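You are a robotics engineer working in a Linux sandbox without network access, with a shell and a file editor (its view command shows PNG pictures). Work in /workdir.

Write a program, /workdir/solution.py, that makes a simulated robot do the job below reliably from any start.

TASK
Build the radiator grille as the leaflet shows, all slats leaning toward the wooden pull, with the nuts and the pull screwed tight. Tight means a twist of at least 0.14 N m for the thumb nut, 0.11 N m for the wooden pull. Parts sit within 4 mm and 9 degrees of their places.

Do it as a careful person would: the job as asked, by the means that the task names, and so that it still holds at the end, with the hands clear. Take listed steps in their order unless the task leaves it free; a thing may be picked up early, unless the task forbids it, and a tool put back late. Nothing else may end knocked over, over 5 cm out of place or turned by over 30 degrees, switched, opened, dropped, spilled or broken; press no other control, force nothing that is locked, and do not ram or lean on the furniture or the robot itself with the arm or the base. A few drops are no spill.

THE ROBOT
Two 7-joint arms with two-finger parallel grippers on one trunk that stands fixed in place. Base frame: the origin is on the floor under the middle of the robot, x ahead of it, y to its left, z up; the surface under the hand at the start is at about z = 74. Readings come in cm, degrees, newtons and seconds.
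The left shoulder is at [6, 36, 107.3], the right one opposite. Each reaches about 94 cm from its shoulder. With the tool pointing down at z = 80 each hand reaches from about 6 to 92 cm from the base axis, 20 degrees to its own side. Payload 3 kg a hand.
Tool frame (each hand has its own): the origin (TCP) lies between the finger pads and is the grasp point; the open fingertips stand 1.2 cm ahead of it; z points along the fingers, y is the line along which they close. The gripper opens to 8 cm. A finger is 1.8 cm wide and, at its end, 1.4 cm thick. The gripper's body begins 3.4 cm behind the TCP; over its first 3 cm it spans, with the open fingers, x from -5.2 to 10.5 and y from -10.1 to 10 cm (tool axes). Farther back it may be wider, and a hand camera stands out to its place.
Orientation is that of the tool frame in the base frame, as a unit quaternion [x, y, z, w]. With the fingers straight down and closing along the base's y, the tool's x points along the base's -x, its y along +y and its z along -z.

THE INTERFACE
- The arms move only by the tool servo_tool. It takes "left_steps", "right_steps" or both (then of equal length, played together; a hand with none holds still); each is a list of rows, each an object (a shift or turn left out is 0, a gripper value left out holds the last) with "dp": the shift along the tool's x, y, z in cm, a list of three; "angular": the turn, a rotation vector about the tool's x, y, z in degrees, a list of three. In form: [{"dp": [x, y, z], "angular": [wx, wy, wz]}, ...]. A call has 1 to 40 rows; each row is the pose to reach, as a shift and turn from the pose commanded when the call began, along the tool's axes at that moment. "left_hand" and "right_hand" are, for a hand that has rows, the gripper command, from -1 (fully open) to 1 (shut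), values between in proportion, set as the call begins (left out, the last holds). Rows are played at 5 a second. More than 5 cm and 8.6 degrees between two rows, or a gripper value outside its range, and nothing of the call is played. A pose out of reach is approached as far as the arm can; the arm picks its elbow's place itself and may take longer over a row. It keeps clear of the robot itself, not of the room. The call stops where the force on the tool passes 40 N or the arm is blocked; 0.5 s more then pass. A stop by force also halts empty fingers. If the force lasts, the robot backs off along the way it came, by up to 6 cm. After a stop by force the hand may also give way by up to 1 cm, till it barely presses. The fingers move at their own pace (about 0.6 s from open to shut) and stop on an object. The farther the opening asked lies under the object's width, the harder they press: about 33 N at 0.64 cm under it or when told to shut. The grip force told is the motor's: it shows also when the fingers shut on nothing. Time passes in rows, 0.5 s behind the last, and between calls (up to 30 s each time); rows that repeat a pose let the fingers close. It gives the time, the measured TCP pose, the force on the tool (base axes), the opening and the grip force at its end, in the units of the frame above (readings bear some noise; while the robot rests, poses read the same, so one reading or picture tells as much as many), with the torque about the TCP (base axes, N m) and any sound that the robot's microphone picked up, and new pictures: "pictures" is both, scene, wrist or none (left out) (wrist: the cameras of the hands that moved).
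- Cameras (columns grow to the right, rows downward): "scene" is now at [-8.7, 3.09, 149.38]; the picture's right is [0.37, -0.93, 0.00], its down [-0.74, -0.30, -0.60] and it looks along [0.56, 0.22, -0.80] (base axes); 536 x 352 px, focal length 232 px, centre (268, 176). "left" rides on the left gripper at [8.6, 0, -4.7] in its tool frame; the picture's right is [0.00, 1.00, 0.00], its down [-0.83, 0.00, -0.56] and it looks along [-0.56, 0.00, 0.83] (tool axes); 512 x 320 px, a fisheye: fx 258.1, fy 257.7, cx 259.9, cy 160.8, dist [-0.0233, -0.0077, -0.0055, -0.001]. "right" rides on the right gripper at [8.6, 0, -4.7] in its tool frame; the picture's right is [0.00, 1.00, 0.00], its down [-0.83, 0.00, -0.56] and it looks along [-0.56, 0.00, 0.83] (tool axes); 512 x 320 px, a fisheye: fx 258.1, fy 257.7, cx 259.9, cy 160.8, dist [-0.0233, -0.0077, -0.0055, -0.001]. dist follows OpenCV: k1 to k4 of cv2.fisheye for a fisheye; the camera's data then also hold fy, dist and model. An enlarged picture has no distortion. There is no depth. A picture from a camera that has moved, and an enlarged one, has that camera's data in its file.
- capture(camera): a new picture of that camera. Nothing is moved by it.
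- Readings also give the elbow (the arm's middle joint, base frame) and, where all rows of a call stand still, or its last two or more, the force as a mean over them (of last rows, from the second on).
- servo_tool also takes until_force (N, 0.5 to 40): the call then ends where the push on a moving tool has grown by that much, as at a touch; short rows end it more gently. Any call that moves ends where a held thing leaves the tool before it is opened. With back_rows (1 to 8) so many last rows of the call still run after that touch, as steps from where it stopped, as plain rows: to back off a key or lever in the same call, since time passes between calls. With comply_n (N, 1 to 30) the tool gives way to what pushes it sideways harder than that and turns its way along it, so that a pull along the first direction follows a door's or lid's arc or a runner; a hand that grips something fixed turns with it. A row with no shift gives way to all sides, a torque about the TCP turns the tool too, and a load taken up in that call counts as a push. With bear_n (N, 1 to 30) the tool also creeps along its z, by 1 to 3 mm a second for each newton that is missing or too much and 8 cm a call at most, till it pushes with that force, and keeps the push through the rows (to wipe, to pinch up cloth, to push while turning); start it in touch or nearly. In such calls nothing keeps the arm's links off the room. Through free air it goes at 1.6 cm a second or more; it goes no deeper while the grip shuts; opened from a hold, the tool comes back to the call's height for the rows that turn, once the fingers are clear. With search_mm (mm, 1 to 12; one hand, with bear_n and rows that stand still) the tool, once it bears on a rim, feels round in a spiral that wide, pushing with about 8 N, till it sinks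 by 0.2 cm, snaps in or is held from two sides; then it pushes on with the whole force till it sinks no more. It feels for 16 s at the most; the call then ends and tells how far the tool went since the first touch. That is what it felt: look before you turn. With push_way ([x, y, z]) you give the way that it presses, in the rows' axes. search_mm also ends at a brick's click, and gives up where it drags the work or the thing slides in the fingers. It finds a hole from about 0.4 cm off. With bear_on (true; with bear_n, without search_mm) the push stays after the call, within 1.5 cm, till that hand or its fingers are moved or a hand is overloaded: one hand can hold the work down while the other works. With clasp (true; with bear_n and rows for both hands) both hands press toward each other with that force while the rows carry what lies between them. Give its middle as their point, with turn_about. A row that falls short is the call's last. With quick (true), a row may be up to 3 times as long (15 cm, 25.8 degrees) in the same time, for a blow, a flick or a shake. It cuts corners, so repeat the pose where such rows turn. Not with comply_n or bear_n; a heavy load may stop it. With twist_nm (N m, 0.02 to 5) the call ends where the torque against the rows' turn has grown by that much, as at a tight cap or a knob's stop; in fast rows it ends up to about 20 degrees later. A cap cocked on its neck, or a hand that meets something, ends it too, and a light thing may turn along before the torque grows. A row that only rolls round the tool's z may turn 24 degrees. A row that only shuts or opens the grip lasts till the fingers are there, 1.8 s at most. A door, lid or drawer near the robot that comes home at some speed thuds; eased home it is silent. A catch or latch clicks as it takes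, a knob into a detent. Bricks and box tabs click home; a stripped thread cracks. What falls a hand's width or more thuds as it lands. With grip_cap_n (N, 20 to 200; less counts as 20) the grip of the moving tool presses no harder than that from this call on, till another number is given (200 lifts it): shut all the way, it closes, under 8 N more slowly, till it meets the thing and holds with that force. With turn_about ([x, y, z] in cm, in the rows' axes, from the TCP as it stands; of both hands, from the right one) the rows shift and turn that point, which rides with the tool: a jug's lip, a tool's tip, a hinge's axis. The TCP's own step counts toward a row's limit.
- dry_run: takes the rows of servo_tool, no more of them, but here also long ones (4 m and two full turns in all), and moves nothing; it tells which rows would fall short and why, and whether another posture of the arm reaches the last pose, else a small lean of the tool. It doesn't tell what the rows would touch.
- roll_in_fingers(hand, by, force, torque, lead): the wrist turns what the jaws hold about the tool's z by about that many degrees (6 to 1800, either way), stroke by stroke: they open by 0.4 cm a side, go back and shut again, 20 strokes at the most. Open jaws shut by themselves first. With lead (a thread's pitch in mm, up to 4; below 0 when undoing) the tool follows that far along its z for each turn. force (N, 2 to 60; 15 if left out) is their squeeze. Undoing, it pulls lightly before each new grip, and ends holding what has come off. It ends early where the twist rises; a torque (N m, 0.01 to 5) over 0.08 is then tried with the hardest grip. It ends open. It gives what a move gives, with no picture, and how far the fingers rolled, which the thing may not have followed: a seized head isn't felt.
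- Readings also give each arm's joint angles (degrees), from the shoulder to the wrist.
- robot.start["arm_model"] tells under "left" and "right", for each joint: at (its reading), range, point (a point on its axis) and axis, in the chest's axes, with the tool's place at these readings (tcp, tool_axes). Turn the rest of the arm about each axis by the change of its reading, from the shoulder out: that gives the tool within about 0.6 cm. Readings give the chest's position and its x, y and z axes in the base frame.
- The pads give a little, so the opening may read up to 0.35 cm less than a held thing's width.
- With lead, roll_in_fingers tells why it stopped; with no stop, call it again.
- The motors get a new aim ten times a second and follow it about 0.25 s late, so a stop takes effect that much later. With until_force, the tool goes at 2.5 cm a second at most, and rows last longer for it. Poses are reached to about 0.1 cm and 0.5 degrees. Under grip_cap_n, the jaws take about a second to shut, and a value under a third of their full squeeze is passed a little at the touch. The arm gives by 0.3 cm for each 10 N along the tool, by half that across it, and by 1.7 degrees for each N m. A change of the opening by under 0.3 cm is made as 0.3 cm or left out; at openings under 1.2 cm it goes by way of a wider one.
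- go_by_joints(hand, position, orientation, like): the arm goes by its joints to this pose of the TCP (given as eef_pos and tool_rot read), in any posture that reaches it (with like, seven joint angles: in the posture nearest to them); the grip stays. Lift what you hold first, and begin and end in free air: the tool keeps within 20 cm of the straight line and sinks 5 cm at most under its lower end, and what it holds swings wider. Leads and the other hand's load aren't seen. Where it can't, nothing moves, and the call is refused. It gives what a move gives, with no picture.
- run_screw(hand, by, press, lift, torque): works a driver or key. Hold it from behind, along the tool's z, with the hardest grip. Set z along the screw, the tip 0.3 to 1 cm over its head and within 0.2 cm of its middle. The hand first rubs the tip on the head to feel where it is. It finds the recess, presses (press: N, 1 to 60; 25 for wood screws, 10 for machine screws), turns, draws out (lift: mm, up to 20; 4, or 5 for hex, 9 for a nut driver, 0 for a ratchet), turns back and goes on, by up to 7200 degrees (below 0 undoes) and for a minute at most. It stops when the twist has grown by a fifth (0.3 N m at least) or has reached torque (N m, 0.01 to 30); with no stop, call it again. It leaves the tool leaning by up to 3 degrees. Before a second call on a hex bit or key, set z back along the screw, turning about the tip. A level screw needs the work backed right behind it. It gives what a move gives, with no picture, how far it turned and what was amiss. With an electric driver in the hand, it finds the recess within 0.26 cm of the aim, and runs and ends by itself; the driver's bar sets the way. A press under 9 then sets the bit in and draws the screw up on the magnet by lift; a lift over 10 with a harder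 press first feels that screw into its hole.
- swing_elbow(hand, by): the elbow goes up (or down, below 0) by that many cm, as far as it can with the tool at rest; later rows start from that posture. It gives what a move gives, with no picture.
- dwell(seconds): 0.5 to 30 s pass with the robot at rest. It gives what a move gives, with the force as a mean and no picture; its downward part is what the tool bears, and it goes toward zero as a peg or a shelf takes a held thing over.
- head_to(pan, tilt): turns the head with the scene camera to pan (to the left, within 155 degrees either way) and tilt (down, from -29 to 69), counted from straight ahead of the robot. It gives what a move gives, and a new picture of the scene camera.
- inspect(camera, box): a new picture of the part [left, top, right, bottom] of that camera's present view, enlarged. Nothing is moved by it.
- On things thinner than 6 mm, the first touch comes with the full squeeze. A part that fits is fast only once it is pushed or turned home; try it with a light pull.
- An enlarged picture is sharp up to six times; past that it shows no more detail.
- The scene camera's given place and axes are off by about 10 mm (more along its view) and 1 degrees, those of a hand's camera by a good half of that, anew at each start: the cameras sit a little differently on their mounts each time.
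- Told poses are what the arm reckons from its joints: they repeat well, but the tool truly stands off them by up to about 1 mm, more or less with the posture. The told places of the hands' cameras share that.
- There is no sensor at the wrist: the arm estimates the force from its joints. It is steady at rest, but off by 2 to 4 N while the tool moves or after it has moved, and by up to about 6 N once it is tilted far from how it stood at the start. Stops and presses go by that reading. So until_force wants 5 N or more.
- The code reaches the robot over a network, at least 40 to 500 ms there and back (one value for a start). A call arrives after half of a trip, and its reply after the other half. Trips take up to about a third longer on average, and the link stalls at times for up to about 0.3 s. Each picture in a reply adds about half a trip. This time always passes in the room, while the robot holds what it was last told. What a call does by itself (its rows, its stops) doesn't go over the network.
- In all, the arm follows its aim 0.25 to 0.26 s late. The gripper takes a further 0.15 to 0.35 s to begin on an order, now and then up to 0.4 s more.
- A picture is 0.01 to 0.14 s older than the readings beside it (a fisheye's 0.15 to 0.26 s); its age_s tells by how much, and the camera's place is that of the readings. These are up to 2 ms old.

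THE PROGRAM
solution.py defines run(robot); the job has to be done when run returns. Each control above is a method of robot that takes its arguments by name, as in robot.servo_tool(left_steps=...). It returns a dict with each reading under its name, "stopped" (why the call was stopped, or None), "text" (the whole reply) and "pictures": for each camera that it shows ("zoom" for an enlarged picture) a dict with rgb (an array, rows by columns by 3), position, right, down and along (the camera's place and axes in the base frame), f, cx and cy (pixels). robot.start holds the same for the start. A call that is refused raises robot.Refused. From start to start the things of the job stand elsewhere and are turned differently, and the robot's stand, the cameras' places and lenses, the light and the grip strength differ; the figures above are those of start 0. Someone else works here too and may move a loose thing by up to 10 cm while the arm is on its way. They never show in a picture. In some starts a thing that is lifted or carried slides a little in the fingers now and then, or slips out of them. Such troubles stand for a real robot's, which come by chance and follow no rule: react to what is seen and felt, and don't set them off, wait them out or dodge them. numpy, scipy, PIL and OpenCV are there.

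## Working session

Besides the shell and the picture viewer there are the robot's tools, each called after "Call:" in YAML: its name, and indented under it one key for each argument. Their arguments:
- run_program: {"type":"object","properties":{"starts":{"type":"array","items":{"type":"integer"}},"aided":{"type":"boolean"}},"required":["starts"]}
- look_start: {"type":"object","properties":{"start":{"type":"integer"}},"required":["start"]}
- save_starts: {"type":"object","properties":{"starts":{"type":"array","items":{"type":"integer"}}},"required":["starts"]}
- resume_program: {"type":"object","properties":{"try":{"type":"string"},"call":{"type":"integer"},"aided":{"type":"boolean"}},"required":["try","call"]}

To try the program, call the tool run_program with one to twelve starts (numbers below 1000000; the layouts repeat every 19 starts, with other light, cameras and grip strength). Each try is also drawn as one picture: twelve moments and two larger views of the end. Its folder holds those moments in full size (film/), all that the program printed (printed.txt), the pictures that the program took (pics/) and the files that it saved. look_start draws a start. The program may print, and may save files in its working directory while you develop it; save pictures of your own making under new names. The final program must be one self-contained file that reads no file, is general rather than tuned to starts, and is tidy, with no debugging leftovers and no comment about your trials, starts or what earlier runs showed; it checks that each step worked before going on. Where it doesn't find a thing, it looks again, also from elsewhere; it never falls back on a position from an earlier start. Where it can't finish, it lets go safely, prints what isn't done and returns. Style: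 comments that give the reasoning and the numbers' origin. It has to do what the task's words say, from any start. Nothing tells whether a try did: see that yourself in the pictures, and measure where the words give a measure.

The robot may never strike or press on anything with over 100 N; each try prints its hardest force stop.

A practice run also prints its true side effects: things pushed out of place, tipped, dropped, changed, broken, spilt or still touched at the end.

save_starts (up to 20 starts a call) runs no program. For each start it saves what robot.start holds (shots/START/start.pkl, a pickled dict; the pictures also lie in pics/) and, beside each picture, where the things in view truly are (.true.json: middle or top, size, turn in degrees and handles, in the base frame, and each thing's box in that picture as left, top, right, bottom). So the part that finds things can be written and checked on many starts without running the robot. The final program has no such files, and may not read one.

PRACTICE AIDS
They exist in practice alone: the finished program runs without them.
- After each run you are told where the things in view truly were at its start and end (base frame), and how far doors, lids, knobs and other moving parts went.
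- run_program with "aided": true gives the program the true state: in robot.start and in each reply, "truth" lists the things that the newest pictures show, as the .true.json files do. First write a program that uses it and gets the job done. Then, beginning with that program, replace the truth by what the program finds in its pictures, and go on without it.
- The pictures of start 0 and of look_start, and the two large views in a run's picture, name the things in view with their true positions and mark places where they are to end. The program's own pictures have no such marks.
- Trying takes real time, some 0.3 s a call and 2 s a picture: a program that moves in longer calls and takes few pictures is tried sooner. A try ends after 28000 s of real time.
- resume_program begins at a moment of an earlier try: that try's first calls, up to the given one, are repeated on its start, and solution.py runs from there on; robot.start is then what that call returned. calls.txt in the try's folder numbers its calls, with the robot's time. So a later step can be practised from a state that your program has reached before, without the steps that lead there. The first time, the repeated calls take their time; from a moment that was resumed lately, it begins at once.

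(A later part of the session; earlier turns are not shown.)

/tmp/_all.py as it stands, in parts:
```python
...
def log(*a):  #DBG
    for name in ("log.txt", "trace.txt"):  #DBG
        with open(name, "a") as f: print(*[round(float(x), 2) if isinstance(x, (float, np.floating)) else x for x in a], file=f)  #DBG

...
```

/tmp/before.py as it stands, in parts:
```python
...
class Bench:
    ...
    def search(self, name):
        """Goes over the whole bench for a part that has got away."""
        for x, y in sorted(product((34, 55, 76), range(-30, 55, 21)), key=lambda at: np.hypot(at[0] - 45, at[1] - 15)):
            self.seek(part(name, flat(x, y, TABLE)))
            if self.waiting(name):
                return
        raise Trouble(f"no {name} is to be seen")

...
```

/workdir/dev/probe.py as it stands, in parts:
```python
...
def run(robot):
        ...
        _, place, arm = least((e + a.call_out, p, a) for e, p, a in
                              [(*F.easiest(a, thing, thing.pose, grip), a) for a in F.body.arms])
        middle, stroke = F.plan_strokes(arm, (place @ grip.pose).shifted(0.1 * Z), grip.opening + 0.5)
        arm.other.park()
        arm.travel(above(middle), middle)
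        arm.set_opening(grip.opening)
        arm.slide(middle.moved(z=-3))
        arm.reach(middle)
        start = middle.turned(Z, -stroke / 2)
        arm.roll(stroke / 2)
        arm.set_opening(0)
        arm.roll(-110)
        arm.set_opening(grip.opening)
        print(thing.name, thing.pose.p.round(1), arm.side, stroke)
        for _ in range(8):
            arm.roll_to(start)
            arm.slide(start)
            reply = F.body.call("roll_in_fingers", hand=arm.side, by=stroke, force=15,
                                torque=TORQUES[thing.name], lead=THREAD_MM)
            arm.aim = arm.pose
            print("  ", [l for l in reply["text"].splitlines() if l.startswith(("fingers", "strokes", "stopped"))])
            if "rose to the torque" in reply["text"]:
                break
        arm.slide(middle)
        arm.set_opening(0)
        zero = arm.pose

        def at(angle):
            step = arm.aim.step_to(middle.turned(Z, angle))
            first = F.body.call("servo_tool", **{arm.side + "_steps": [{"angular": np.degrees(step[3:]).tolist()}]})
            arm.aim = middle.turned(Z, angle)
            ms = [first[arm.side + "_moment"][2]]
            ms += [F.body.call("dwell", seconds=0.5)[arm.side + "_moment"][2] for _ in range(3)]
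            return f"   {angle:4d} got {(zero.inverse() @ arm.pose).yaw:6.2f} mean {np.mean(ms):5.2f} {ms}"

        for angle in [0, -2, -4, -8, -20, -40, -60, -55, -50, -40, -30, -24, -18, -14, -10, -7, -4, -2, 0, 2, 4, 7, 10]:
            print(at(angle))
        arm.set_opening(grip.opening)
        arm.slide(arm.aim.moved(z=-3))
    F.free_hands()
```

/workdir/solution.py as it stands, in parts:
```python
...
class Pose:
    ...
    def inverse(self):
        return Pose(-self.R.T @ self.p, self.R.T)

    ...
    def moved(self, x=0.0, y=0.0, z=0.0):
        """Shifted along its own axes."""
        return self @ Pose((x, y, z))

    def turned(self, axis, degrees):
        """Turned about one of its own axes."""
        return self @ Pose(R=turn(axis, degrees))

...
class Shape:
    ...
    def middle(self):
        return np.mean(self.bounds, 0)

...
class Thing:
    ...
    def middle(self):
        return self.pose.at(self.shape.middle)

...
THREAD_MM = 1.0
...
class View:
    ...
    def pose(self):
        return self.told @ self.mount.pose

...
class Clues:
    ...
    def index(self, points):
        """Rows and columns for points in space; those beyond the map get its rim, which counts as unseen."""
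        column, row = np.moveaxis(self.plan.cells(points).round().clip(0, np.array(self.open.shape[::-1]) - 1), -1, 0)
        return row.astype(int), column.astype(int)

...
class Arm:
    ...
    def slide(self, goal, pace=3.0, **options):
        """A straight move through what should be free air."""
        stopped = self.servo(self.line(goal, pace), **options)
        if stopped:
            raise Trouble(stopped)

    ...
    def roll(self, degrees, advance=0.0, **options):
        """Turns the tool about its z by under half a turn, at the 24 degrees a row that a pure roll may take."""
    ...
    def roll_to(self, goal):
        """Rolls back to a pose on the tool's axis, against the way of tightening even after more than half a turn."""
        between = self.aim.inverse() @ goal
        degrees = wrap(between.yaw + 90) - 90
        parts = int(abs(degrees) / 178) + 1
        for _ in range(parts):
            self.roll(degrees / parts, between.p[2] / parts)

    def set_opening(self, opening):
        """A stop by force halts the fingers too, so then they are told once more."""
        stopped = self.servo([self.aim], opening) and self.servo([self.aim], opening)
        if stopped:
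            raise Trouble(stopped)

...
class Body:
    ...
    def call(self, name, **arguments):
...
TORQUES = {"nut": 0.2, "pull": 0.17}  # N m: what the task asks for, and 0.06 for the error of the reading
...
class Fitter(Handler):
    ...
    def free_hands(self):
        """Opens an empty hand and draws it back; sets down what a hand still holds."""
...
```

```bash
cd /workdir; head -14 runs/038_start103/printed.txt; md5sum solution.py; grep -v "^ *$" runs/017_start3/printed.txt | head -20 | cut -c1-200; for r in 003 004 005 006 007 008 009 010 011; do grep -h -i -E "torque|rolled|crack" runs/${r}_start3/printed.txt 2>/dev/null | head -4 | cut -c1-420; done
```

```text
nut [46.  26.3 79.2] right 170.0
   ['fingers rolled: 85.0', 'strokes: 3', 'stopped: the twist at the wrist rose to the torque asked for']
      0 got   0.00 mean -0.03 [0.01, -0.05, 0.01, -0.09]
     -2 got  -1.95 mean -0.13 [-0.22, -0.12, -0.08, -0.09]
     -4 got  -4.06 mean -0.05 [-0.07, -0.12, -0.03, 0.02]
     -8 got  -7.82 mean  0.04 [-0.04, 0.05, 0.03, 0.1]
    -20 got -20.03 mean -0.05 [-0.06, -0.05, -0.03, -0.07]
    -40 got -39.68 mean  0.04 [0.07, 0.03, 0.06, 0.02]
    -60 got -59.87 mean  0.02 [0.04, 0.02, 0.02, 0.01]
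    -55 got -55.20 mean  0.10 [0.11, 0.11, 0.09, 0.09]
    -50 got -49.98 mean -0.06 [-0.03, -0.07, -0.07, -0.07]
    -40 got -40.04 mean -0.02 [-0.02, -0.02, -0.02, -0.03]
    -30 got -30.18 mean  0.07 [0.08, 0.05, 0.07, 0.06]
    -24 got -24.24 mean  0.09 [0.13, 0.08, 0.07, 0.07]
fdf4cb3e35229efa8f7361268ccbf4f6  solution.py
choose left slat [52.53 45.32 74.6 ] grip [-1.   0.   2.4] 180 seat [55.63 25.73 76.1 ] cost 2.52
right travel [ 48. -36. 124.] cost 0.59 [[  3. -25.  -2. 119.  -1.  86.   1.]]
left travel [52.94 42.35 88.  ] cost 0.95 [[-13.   7.   5. 143.  -1.  30.  91.]]
   servo 1 [52.92 42.36 87.99] err [-0.02  0.01 -0.01] [-0.16 -0.01  0.06] F [-0.3 -1.2  4.1] w 1.48 0.1
take share 0.99 [52.47 45.3  74.6 ] 98.39 moved (np.float64(0.06175442116110414), np.float64(0.4690231236916304))
   servo 5 [52.57 44.31 79.45] err [-0.05  0.   -0.05] [0.16 0.01 0.04] F [-2.  -0.6  3.4] w 1.48 0.0
   servo 10 [52.63 44.3  77.04] err [ 0.01 -0.01  0.04] [0.16 0.01 0.04] F [-1.2 -0.4  3.6] w 1.48 0.1
   servo 1 [52.63 44.3  77.04] err [ 0.01 -0.01  0.04] [0.16 0.01 0.04] F [-1.4 -0.3  3.4] w 0.52 29.3
hold [ 0.01  0.02 -0.04  0.   -0.    0.  ]
   servo 6 [52.62 44.34 88.02] err [0.   0.03 0.02] [-0.16 -0.01 -0.05] F [-1.9 -0.2 -0.1] w 0.52 28.9
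left travel [56.51 19.51 86.84] cost 1.79 [[   4.   15.   -1.  131.  -18.   37.  -41.]
 [  29.   22.   -4.  121.  -32.   55. -133.]]
work [0.96 0.94] frame moved [0.07 0.15 0.  ] 0.32 slid [-0.12 -0.06  0.08] [ 0.   -0.14  0.23]
   servo 4 [56.46 23.   80.97] err [ 0.01  0.05 -0.05] [0.13 0.11 0.14] F [-1.8 -1.6  4.6] w 0.52 29.3
   servo 18 [56.46 24.62 78.19] err [-0.02  0.02  0.03] [0.13 0.11 0.14] F [-0.6 -3.5  3.7] w 0.52 28.3
early 0.1 short 0.04
   servo 1 [56.47 24.61 78.2 ] err [-0.01  0.01  0.04] [0.13 0.11 0.14] F [-0.5 -3.4  3.9] w 1.42 0.1
   servo 2 [56.39 23.12 80.74] err [-0.06  0.02 -0.02] [0.13 0.14 0.25] F [-1.  -0.9  1.4] w 1.42 0.0
   servo 4 [58.45 23.12 88.03] err [-0.    0.05  0.03] [0.13 0.11 0.14] F [-0.6 -2.5  0.3] w 1.42 0.0
confirm 0.91 [-0.05 -0.08  0.03 -0.02 -0.   -0.  ]
```

```bash
cd /workdir; python3 - <<'E'
import glob,re,collections
seq=[]
for f in sorted(glob.glob('runs/0[23][0-9]_start*/log.txt')):
    if f<'runs/028': continue
    cur=None
    for l in open(f):
        m=re.match(r'\s+turns ([\d.-]+) stroke ([\d.]+)',l)
        if m: cur=[f[5:16],float(m[1]),float(m[2]),[]]; seq.append(cur)
        m=re.search(r'fingers rolled: ([\d.]+) \| strokes: (\d+)(.*)',l)
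        if m and cur: cur[3].append("%d/%s%s"%(float(m[1]),m[2],'!' if 'rose' in m[3] else m[3][:60]))
for turns in 5.5,5.8:
    C=collections.Counter(" ".join(s[3]) for s in seq if round(s[1],1)==turns and s[2]==170)
    print(turns,sum(C.values()))
    for k,v in sorted(C.items(),key=lambda kv:(len(kv[0].split()),kv[0])): print("  ",v,k)
print([s for s in seq if s[2]!=170 or round(s[1],1) not in (5.5,5.8)])
E
```

```text
5.5 26
   1 170/2 170/2 170/2 106/3!
   23 170/2 170/2 170/2 107/3!
   2 170/2 170/2 170/2 107/4!
5.8 157
   1 170/2 170/2 106/4!
   1 170/2 170/2 107/3!
   1 170/2 170/2 114/3!
   5 170/2 170/2 128/3!
   2 170/2 170/2 128/4!
   6 170/2 170/2 129/3!
   6 170/2 170/2 129/4!
   1 170/2 170/2 135/3!
   5 170/2 170/2 135/4!
   1 170/2 170/2 136/3!
   2 170/2 170/2 136/4!
   1 170/2 170/2 138/4!
   1 170/2 170/2 140/4!
   2 170/2 170/2 142/3!
   4 170/2 170/2 143/3!
   1 170/2 170/2 147/3!
   4 170/2 170/2 149/3!
   3 170/2 170/2 149/4!
   24 170/2 170/2 150/3!
   3 170/2 170/2 150/4!
   7 170/2 170/2 152/3!
   3 170/2 170/2 152/4!
   2 170/2 170/2 156/3!
   3 170/2 170/2 156/4!
   1 170/2 170/2 157/3!
   1 170/2 170/2 158/3!
   2 170/2 170/2 159/3!
   1 170/2 170/2 162/5!
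   1 170/2 170/2 170/2 1/2!
   1 170/2 170/2 170/2 11/2!
   2 170/2 170/2 170/2 2/2!
   1 170/2 170/2 170/2 22/2!
   1 170/2 170/2 170/2 64/4!
   1 170/2 170/2 170/3 1/2!
   1 170/2 170/2 170/3 101/4!
   2 170/2 170/2 170/3 11/2!
   1 170/2 170/2 170/3 112/5!
   1 170/2 170/2 170/3 151/6!
   1 170/2 170/2 170/3 153/6!
   1 170/2 170/2 170/3 156/6!
   1 170/2 170/2 170/3 158/6!
   1 170/2 170/2 170/3 159/6!
   2 170/2 170/2 170/3 18/2!
   8 170/2 170/2 170/3 2/2!
   1 170/2 170/2 170/3 22/2!
   1 170/2 170/2 170/3 42/2!
   1 170/2 170/2 170/3 50/2!
   1 170/2 170/2 170/3 60/3!
   2 170/2 170/2 170/3 63/3!
   2 170/2 170/2 170/3 64/3!
   1 170/2 170/2 170/3 82/4!
   1 170/2 170/2 170/3 99/4!
   1 170/2 170/2 170/4 83/4!
   1 170/2 170/2 170/5 2/2!
   1 170/2 170/2 170/6 17/2!
   1 170/2 170/2 170/3 170/2 21/2!
   1 170/2 170/2 170/3 170/2 64/4!
   1 170/2 170/2 170/3 170/3 103/4!
   1 170/2 170/2 170/3 170/3 18/2!
   1 170/2 170/2 170/3 170/4 110/4!
   1 170/2 170/2 170/3 170/5 59/2!
   1 170/2 170/2 170/5 170/4 35/2!
   1 170/2 170/2 170/5 170/5 64/3!
   1 170/2 170/2 170/2 170/2 170/3 2/2!
   1 170/2 170/2 170/2 170/4 170/4 104/4!
   1 170/2 170/2 170/2 170/5 170/2 100/4!
   1 170/2 170/2 170/3 170/3 170/3 2/2!
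   1 170/2 170/2 170/2 170/2 170/2 170/3 63/3!
   1 170/2 170/2 170/2 170/2 170/2 170/5 2/2!
   1 170/2 170/2 170/2 170/3 170/2 170/2 22/2!
   1 170/2 170/2 170/2 170/4 170/5 170/4 92/3!
   1 170/2 170/2 170/3 170/2 170/2 170/2 21/2!
   1 170/2 170/2 170/3 170/2 170/3 170/4 117/5!
   1 170/2 170/2 170/3 170/3 170/2 170/2 18/2!
   1 170/2 170/2 170/2 170/3 170/2 170/3 170/2 170/2 18/2!
   1 170/2 170/2 170/3 170/5 170/6 170/5 170/4 170/4 64/4!
   1 170/2 170/2 170/2 170/2 170/2 170/2 170/2 170/2 170/2 170/2 170/3 150/4!
   2 170/2 170/2 170/2 170/2 170/2 170/2 170/2 170/2 170/2 170/2 170/2 170/2 170/2 170/2 170/2 170/2
[['028_start38', 7.3, 170.0, ['170/2', '170/2', '107/3!']], ['028_start40', 7.3, 170.0, ['170/2', '170/2', '107/3!']], ['028_start46', 7.3, 170.0, ['170/2', '170/2', '107/3!']], ['028_start47', 7.3, 170.0, ['170/2', '170/2', '107/3!']], ['028_start48', 7.3, 170.0, ['170/2', '170/2', '128/4!']], ['028_start48', 0.0, 170.0, ['2/2!']], ['028_start51', 5.8, 140.0, ['140/2', '140/2', '140/2', '42/2!']], ['028_start51', 7.3, 170.0, ['170/2', '170/2', '107/3!']], ['028_start51', 0.0, 170.0, ['2/2!']], ['028_start57', 7.3, 170.0, ['170/2', '170/2', '107/3!']], ['028_start65', 7.3, 170.0, ['170/2', '170/2', '107/4!']], ['029_start60', 7.3, 170.0, ['170/2', '170/2', '107/3!']], ['029_start61', 0.0, 170.0, ['170/2', '170/2', '170/2', '170/2', '170/2', '170/2', '170/2', '170/2', '170/2', '170/2', '170/2', '170/2', '170/2', '170/2', '170/2', '170/2']], ['029_start61', 0.0, 170.0, ['170/2', '170/2', '170/2', '170/2', '170/2', '170/2', '170/2', '170/2', '170/2', '170/2', '170/2', '170/2', '170/2', '170/2', '170/2', '170/2']], ['029_start61', 0.0, 170.0, ['170/2', '170/2', '170/2', '170/2', '170/2', '170/2', '170/2', '170/2', '170/2', '170/2', '170/2', '170/2', '170/2', '170/2',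 '170/2', '170/2']], ['029_start61', 0.0, 170.0, ['170/2', '170/2', '170/2', '170/2', '170/2', '170/2', '170/2', '170/2', '170/2', '170/2', '170/2', '170/2', '170/2', '170/2', '170/2', '170/2']], ['029_start61', 0.0, 170.0, ['170/2', '170/2', '170/2', '170/2', '170/2', '170/2', '170/2', '170/2', '170/2', '170/2', '170/2', '170/2', '170/2', '170/2', '170/2', '170/2']], ['029_start61', 0.0, 170.0, ['170/2', '170/2', '170/2', '170/2', '170/2', '170/2', '170/2', '170/2', '170/2', '170/2', '170/2', '170/2', '170/2', '170/2', '170/2', '170/2']], ['029_start61', 0.0, 170.0, ['170/2', '170/2', '170/2', '170/2', '170/2', '170/2', '170/2', '170/2', '170/2', '170/2', '170/2', '170/2', '170/2', '170/2', '170/2', '170/2']], ['029_start61', 0.0, 170.0, ['170/2', '170/2', '170/2', '170/2', '170/2', '170/2', '170/2', '170/2', '170/2', '170/2', '170/2', '170/2', '170/2', '170/2', '170/2', '170/2']], ['029_start61', 0.0, 170.0, ['170/2', '170/2', '170/2', '170/2', '170/2', '170/2', '170/2', '170/2', '170/2', '170/2', '170/2', '170/2', '170/2', '170/2', '170/2', '170/2']], ['029_start62', 7.3, 170.0, ['170/2', '170/2', '107/3!']], ['029_start63', 0.0, 170.0, ['170/2', '170/2', '170/2', '170/2', '170/2', '170/2', '170/2', '170/2', '170/2', '170/2', '170/2', '170/2', '170/2', '170/2', '170/2', '170/2']], ['029_start63', 0.0, 170.0, ['170/2', '170/2', '170/2', '170/2', '170/2', '170/2', '170/2', '170/2', '170/2', '170/2', '170/2', '170/2', '170/2', '170/2', '170/2', '170/2']], ['029_start63', 0.0, 170.0, ['170/2', '170/2', '170/2', '170/2', '170/2', '170/2', '170/2', '170/2', '170/2', '170/2', '170/2', '170/2', '170/2', '170/2', '170/2', '170/2']], ['029_start63', 0.0, 170.0, ['170/2', '170/2', '170/2', '170/2', '170/2', '170/2', '170/2', '170/2', '170/2', '170/2', '170/2', '170/2', '170/2',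 '170/2', '170/2', '170/2']], ['029_start63', 0.0, 170.0, ['170/2', '170/2', '170/2', '170/2', '170/2', '170/2', '170/2', '170/2', '170/2', '170/2', '170/2', '170/2', '170/2', '170/2', '170/2', '170/2']], ['029_start63', 0.0, 170.0, ['170/2', '170/2', '170/2', '170/2', '170/2', '170/2', '170/2', '170/2', '170/2', '170/2', '170/2', '170/2', '170/2', '170/2', '170/2', '170/2']], ['029_start63', -0.0, 170.0, ['170/2', '170/2', '170/2', '170/2', '170/2', '170/2', '170/2', '170/2', '170/2', '170/2', '170/2', '170/2', '170/2', '170/2', '170/2', '170/2']], ['029_start63', 0.0, 170.0, ['170/2', '170/2', '170/2', '170/2', '170/2', '170/2', '170/2', '170/2', '170/2', '170/2', '170/2', '170/2', '170/2', '170/2', '170/2', '170/2']], ['029_start63', 0.0, 170.0, ['170/2', '170/2', '170/2', '170/2', '170/2', '170/2', '170/2', '170/2', '170/2', '170/2', '170/2', '170/2', '170/2', '170/2', '170/2', '170/2']], ['029_start64', 7.3, 170.0, ['170/2', '170/2', '107/3!']], ['029_start68', 7.3, 170.0, ['170/2', '170/2', '107/3!']], ['029_start69', 7.3, 170.0, ['170/2', '170/2', '118/3!']], ['033_start70', 5.8, 150.0, ['150/2', '150/2', '150/2', '64/3!']], ['034_start82', 5.8, 160.0, ['160/2', '160/2', '160/2', '95/3!']], ['034_start89', 5.8, 150.0, ['150/2', '150/2', '150/2', '132/3!']]]
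```

```bash
cd /workdir; python3 - <<'E'
s=open('dev/probe.py').read()
head=s[:s.index("        start = middle.turned(Z, -stroke / 2)")]
body='''        start = middle.turned(Z, -stroke / 2)
        key = arm.side + "_moment"

        def held(angle):
            arm.set_opening(0)
            loaded = F.body.call("servo_tool", **{arm.side + "_steps": [{"angular": [0, 0, angle]}]})[key][2]
            arm.aim = arm.aim.turned(Z, angle)
            arm.set_opening(grip.opening)
            return round(loaded - F.body.call("dwell", seconds=0.5)[key][2], 2)

        print(thing.name, thing.pose.p.round(1), arm.side)
        for trial in range(3):
            arm.roll((arm.aim.inverse() @ middle).yaw)
            arm.roll(stroke / 2)
            arm.set_opening(0)
            arm.roll(-120 - 15 * trial)
            arm.set_opening(grip.opening)
            loose = [held(2), held(-2)]
            rolled = []
            for _ in range(12):
                arm.roll_to(start)
                arm.slide(start)
                reply = F.body.call("roll_in_fingers", hand=arm.side, by=stroke, force=15,
                                    torque=TORQUES[thing.name], lead=THREAD_MM)
                arm.aim = arm.pose
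                rolled += [l.split()[-1] for l in reply["text"].splitlines() if l.startswith("fingers")]
                if "rose to the torque" in reply["text"]:
                    break
            arm.roll((arm.aim.inverse() @ middle).yaw)
            arm.slide(middle)
            print("  loose (+2, -2)", loose, "rolled", rolled, "tight (+2, -2)", [held(2), held(-2)])
        arm.slide(arm.aim.moved(z=-3))
    F.free_hands()
'''
open('dev/probe2.py','w').write(head+body)
E
cat dev/final_035.py > solution.py; printf '\n\n' >> solution.py; cat dev/probe2.py >> solution.py; python3 -c "import ast;ast.parse(open('solution.py').read())"
```

```text
(no output)
```

Call:
resume_program:
  try: "035_start103"
  call: 1028

```text
start 103: the program ran to its end; ended at 2558 s after 183 calls; force stops 0; side effects: none; picture: runs/039_start103/film.png
truly, at the start (base frame, cm): grille frame middle [53.8, 10.0, 77.1], turned -88.0 degrees; slotted rail middle [26.9, 14.0, 75.5], turned -89.0 degrees; cover strip middle [42.8, -13.2, 75.6], turned 3.0 degrees; slotted rail middle [35.6, 10.9, 75.5], turned -87.0 degrees; cover strip middle [43.1, -18.6, 75.6], turned 3.0 degrees; louvre slat middle [27.0, 46.8, 75.8], turned -12.0 degrees; louvre slat middle [30.0, 46.2, 75.8], turned -12.0 degrees; louvre slat middle [32.9, 45.6, 75.8], turned -12.0 degrees; louvre slat middle [35.8, 44.9, 75.8], turned -12.0 degrees; louvre slat middle [38.8, 44.3, 75.8], turned -12.0 degrees; louvre slat middle [41.7, 43.7, 75.8], turned -12.0 degrees; louvre slat middle [44.6, 43.0, 75.8], turned -12.0 degrees; louvre slat middle [47.6, 42.4, 75.8], turned -12.0 degrees; louvre slat middle [50.5, 41.7, 75.8], turned -12.0 degrees; louvre slat middle [53.4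, 41.1, 75.8], turned -12.0 degrees; louvre slat middle [56.4, 40.5, 75.8], turned -12.0 degrees
truly, at the end (base frame, cm): grille frame middle [53.7, 10.1, 77.1], turned -89.0 degrees; slotted rail middle [61.0, 10.3, 76.9], turned -89.0 degrees; cover strip middle [46.3, 10.0, 78.8], turned 91.0 degrees; slotted rail middle [46.2, 10.0, 76.9], turned -89.0 degrees; cover strip middle [61.1, 10.2, 78.8], turned 91.0 degrees; louvre slat middle [54.0, -2.8, 77.1], turned -89.0 degrees; louvre slat middle [53.8, -0.2, 77.1], turned 91.0 degrees; louvre slat middle [53.8, 2.4, 77.1], turned 91.0 degrees; louvre slat middle [53.7, 5.0, 77.1], turned 91.0 degrees; louvre slat middle [53.7, 7.6, 77.1], turned -89.0 degrees; louvre slat middle [53.7, 10.2, 77.1], turned -89.0 degrees; louvre slat middle [53.6, 15.4, 77.1], turned -89.0 degrees; louvre slat middle [53.6, 12.8, 77.1], turned 91.0 degrees; louvre slat middle [53.4, 23.2, 77.1], turned -89.0 degrees; louvre slat middle [53.5, 18.0, 77.1], turned -89.0 degrees; louvre slat middle [53.4, 20.6, 77.1], turned -89.0 degrees
nut [46.  26.3 79.2] right
  loose (+2, -2) [0.04, 0.03] rolled ['170.0', '170.0', '144.0'] tight (+2, -2) [0.21, -0.18]
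  loose (+2, -2) [-0.01, 0.03] rolled ['128.0'] tight (+2, -2) [0.16, -0.17]
  loose (+2, -2) [0.04, -0.01] rolled ['140.0'] tight (+2, -2) [0.22, -0.12]
nut [46.6 -6.1 79.2] right
  loose (+2, -2) [0.02, 0.01] rolled ['147.0'] tight (+2, -2) [-0.05, -0.12]
  loose (+2, -2) [-0.01, 0.01] rolled ['150.0'] tight (+2, -2) [-0.04, -0.21]
  loose (+2, -2) [0.02, -0.02] rolled ['149.0'] tight (+2, -2) [-0.04, -0.1]
```

```bash
cd /workdir; cp dev/final_035.py solution.py; md5sum solution.py runs/035_start103/solution.py
```

```text
fdf4cb3e35229efa8f7361268ccbf4f6  solution.py
fdf4cb3e35229efa8f7361268ccbf4f6  runs/035_start103/solution.py
```

```bash
cd /workdir; md5sum solution.py runs/035_start1*/solution.py | cut -c1-32 | sort | uniq -c; grep -cE "build_it|DBG|pickle" solution.py; python3 -c "import ast;ast.parse(open('solution.py').read());print('parses')"; tail -12 solution.py; cat runs/035_start1*/printed.txt | sort | uniq -c | sort -rn; grep -l "slipped" runs/035_start1*/printed.txt | wc -l
```

```text
     13 fdf4cb3e35229efa8f7361268ccbf4f6
0
parses


def run(robot):
    fitter = Fitter(robot)
    try:
        fitter.build()
    except SETBACKS as trouble:
        print(f"Giving up, as {trouble}. Not done: {', '.join(fitter.undone())}.")
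    else:
        print("The grille is built; the nuts and the pull are tight.")
    with suppress(*SETBACKS):
        fitter.free_hands()
     12 The grille is built; the nuts and the pull are tight.
      7 Looking again, as a part has slipped out of the fingers.
      3 Looking again, as the slat doesn't sit in its place.
      1 Looking again, as the nut slid down its stud and had to be turned over.
      1 Looking again, as the nut isn't where it was seen.
      1 Looking again, as the nut doesn't sit in its place.
      1 Looking again, as the fingers shut to 0.0 cm, which isn't the nut's width.
5
```

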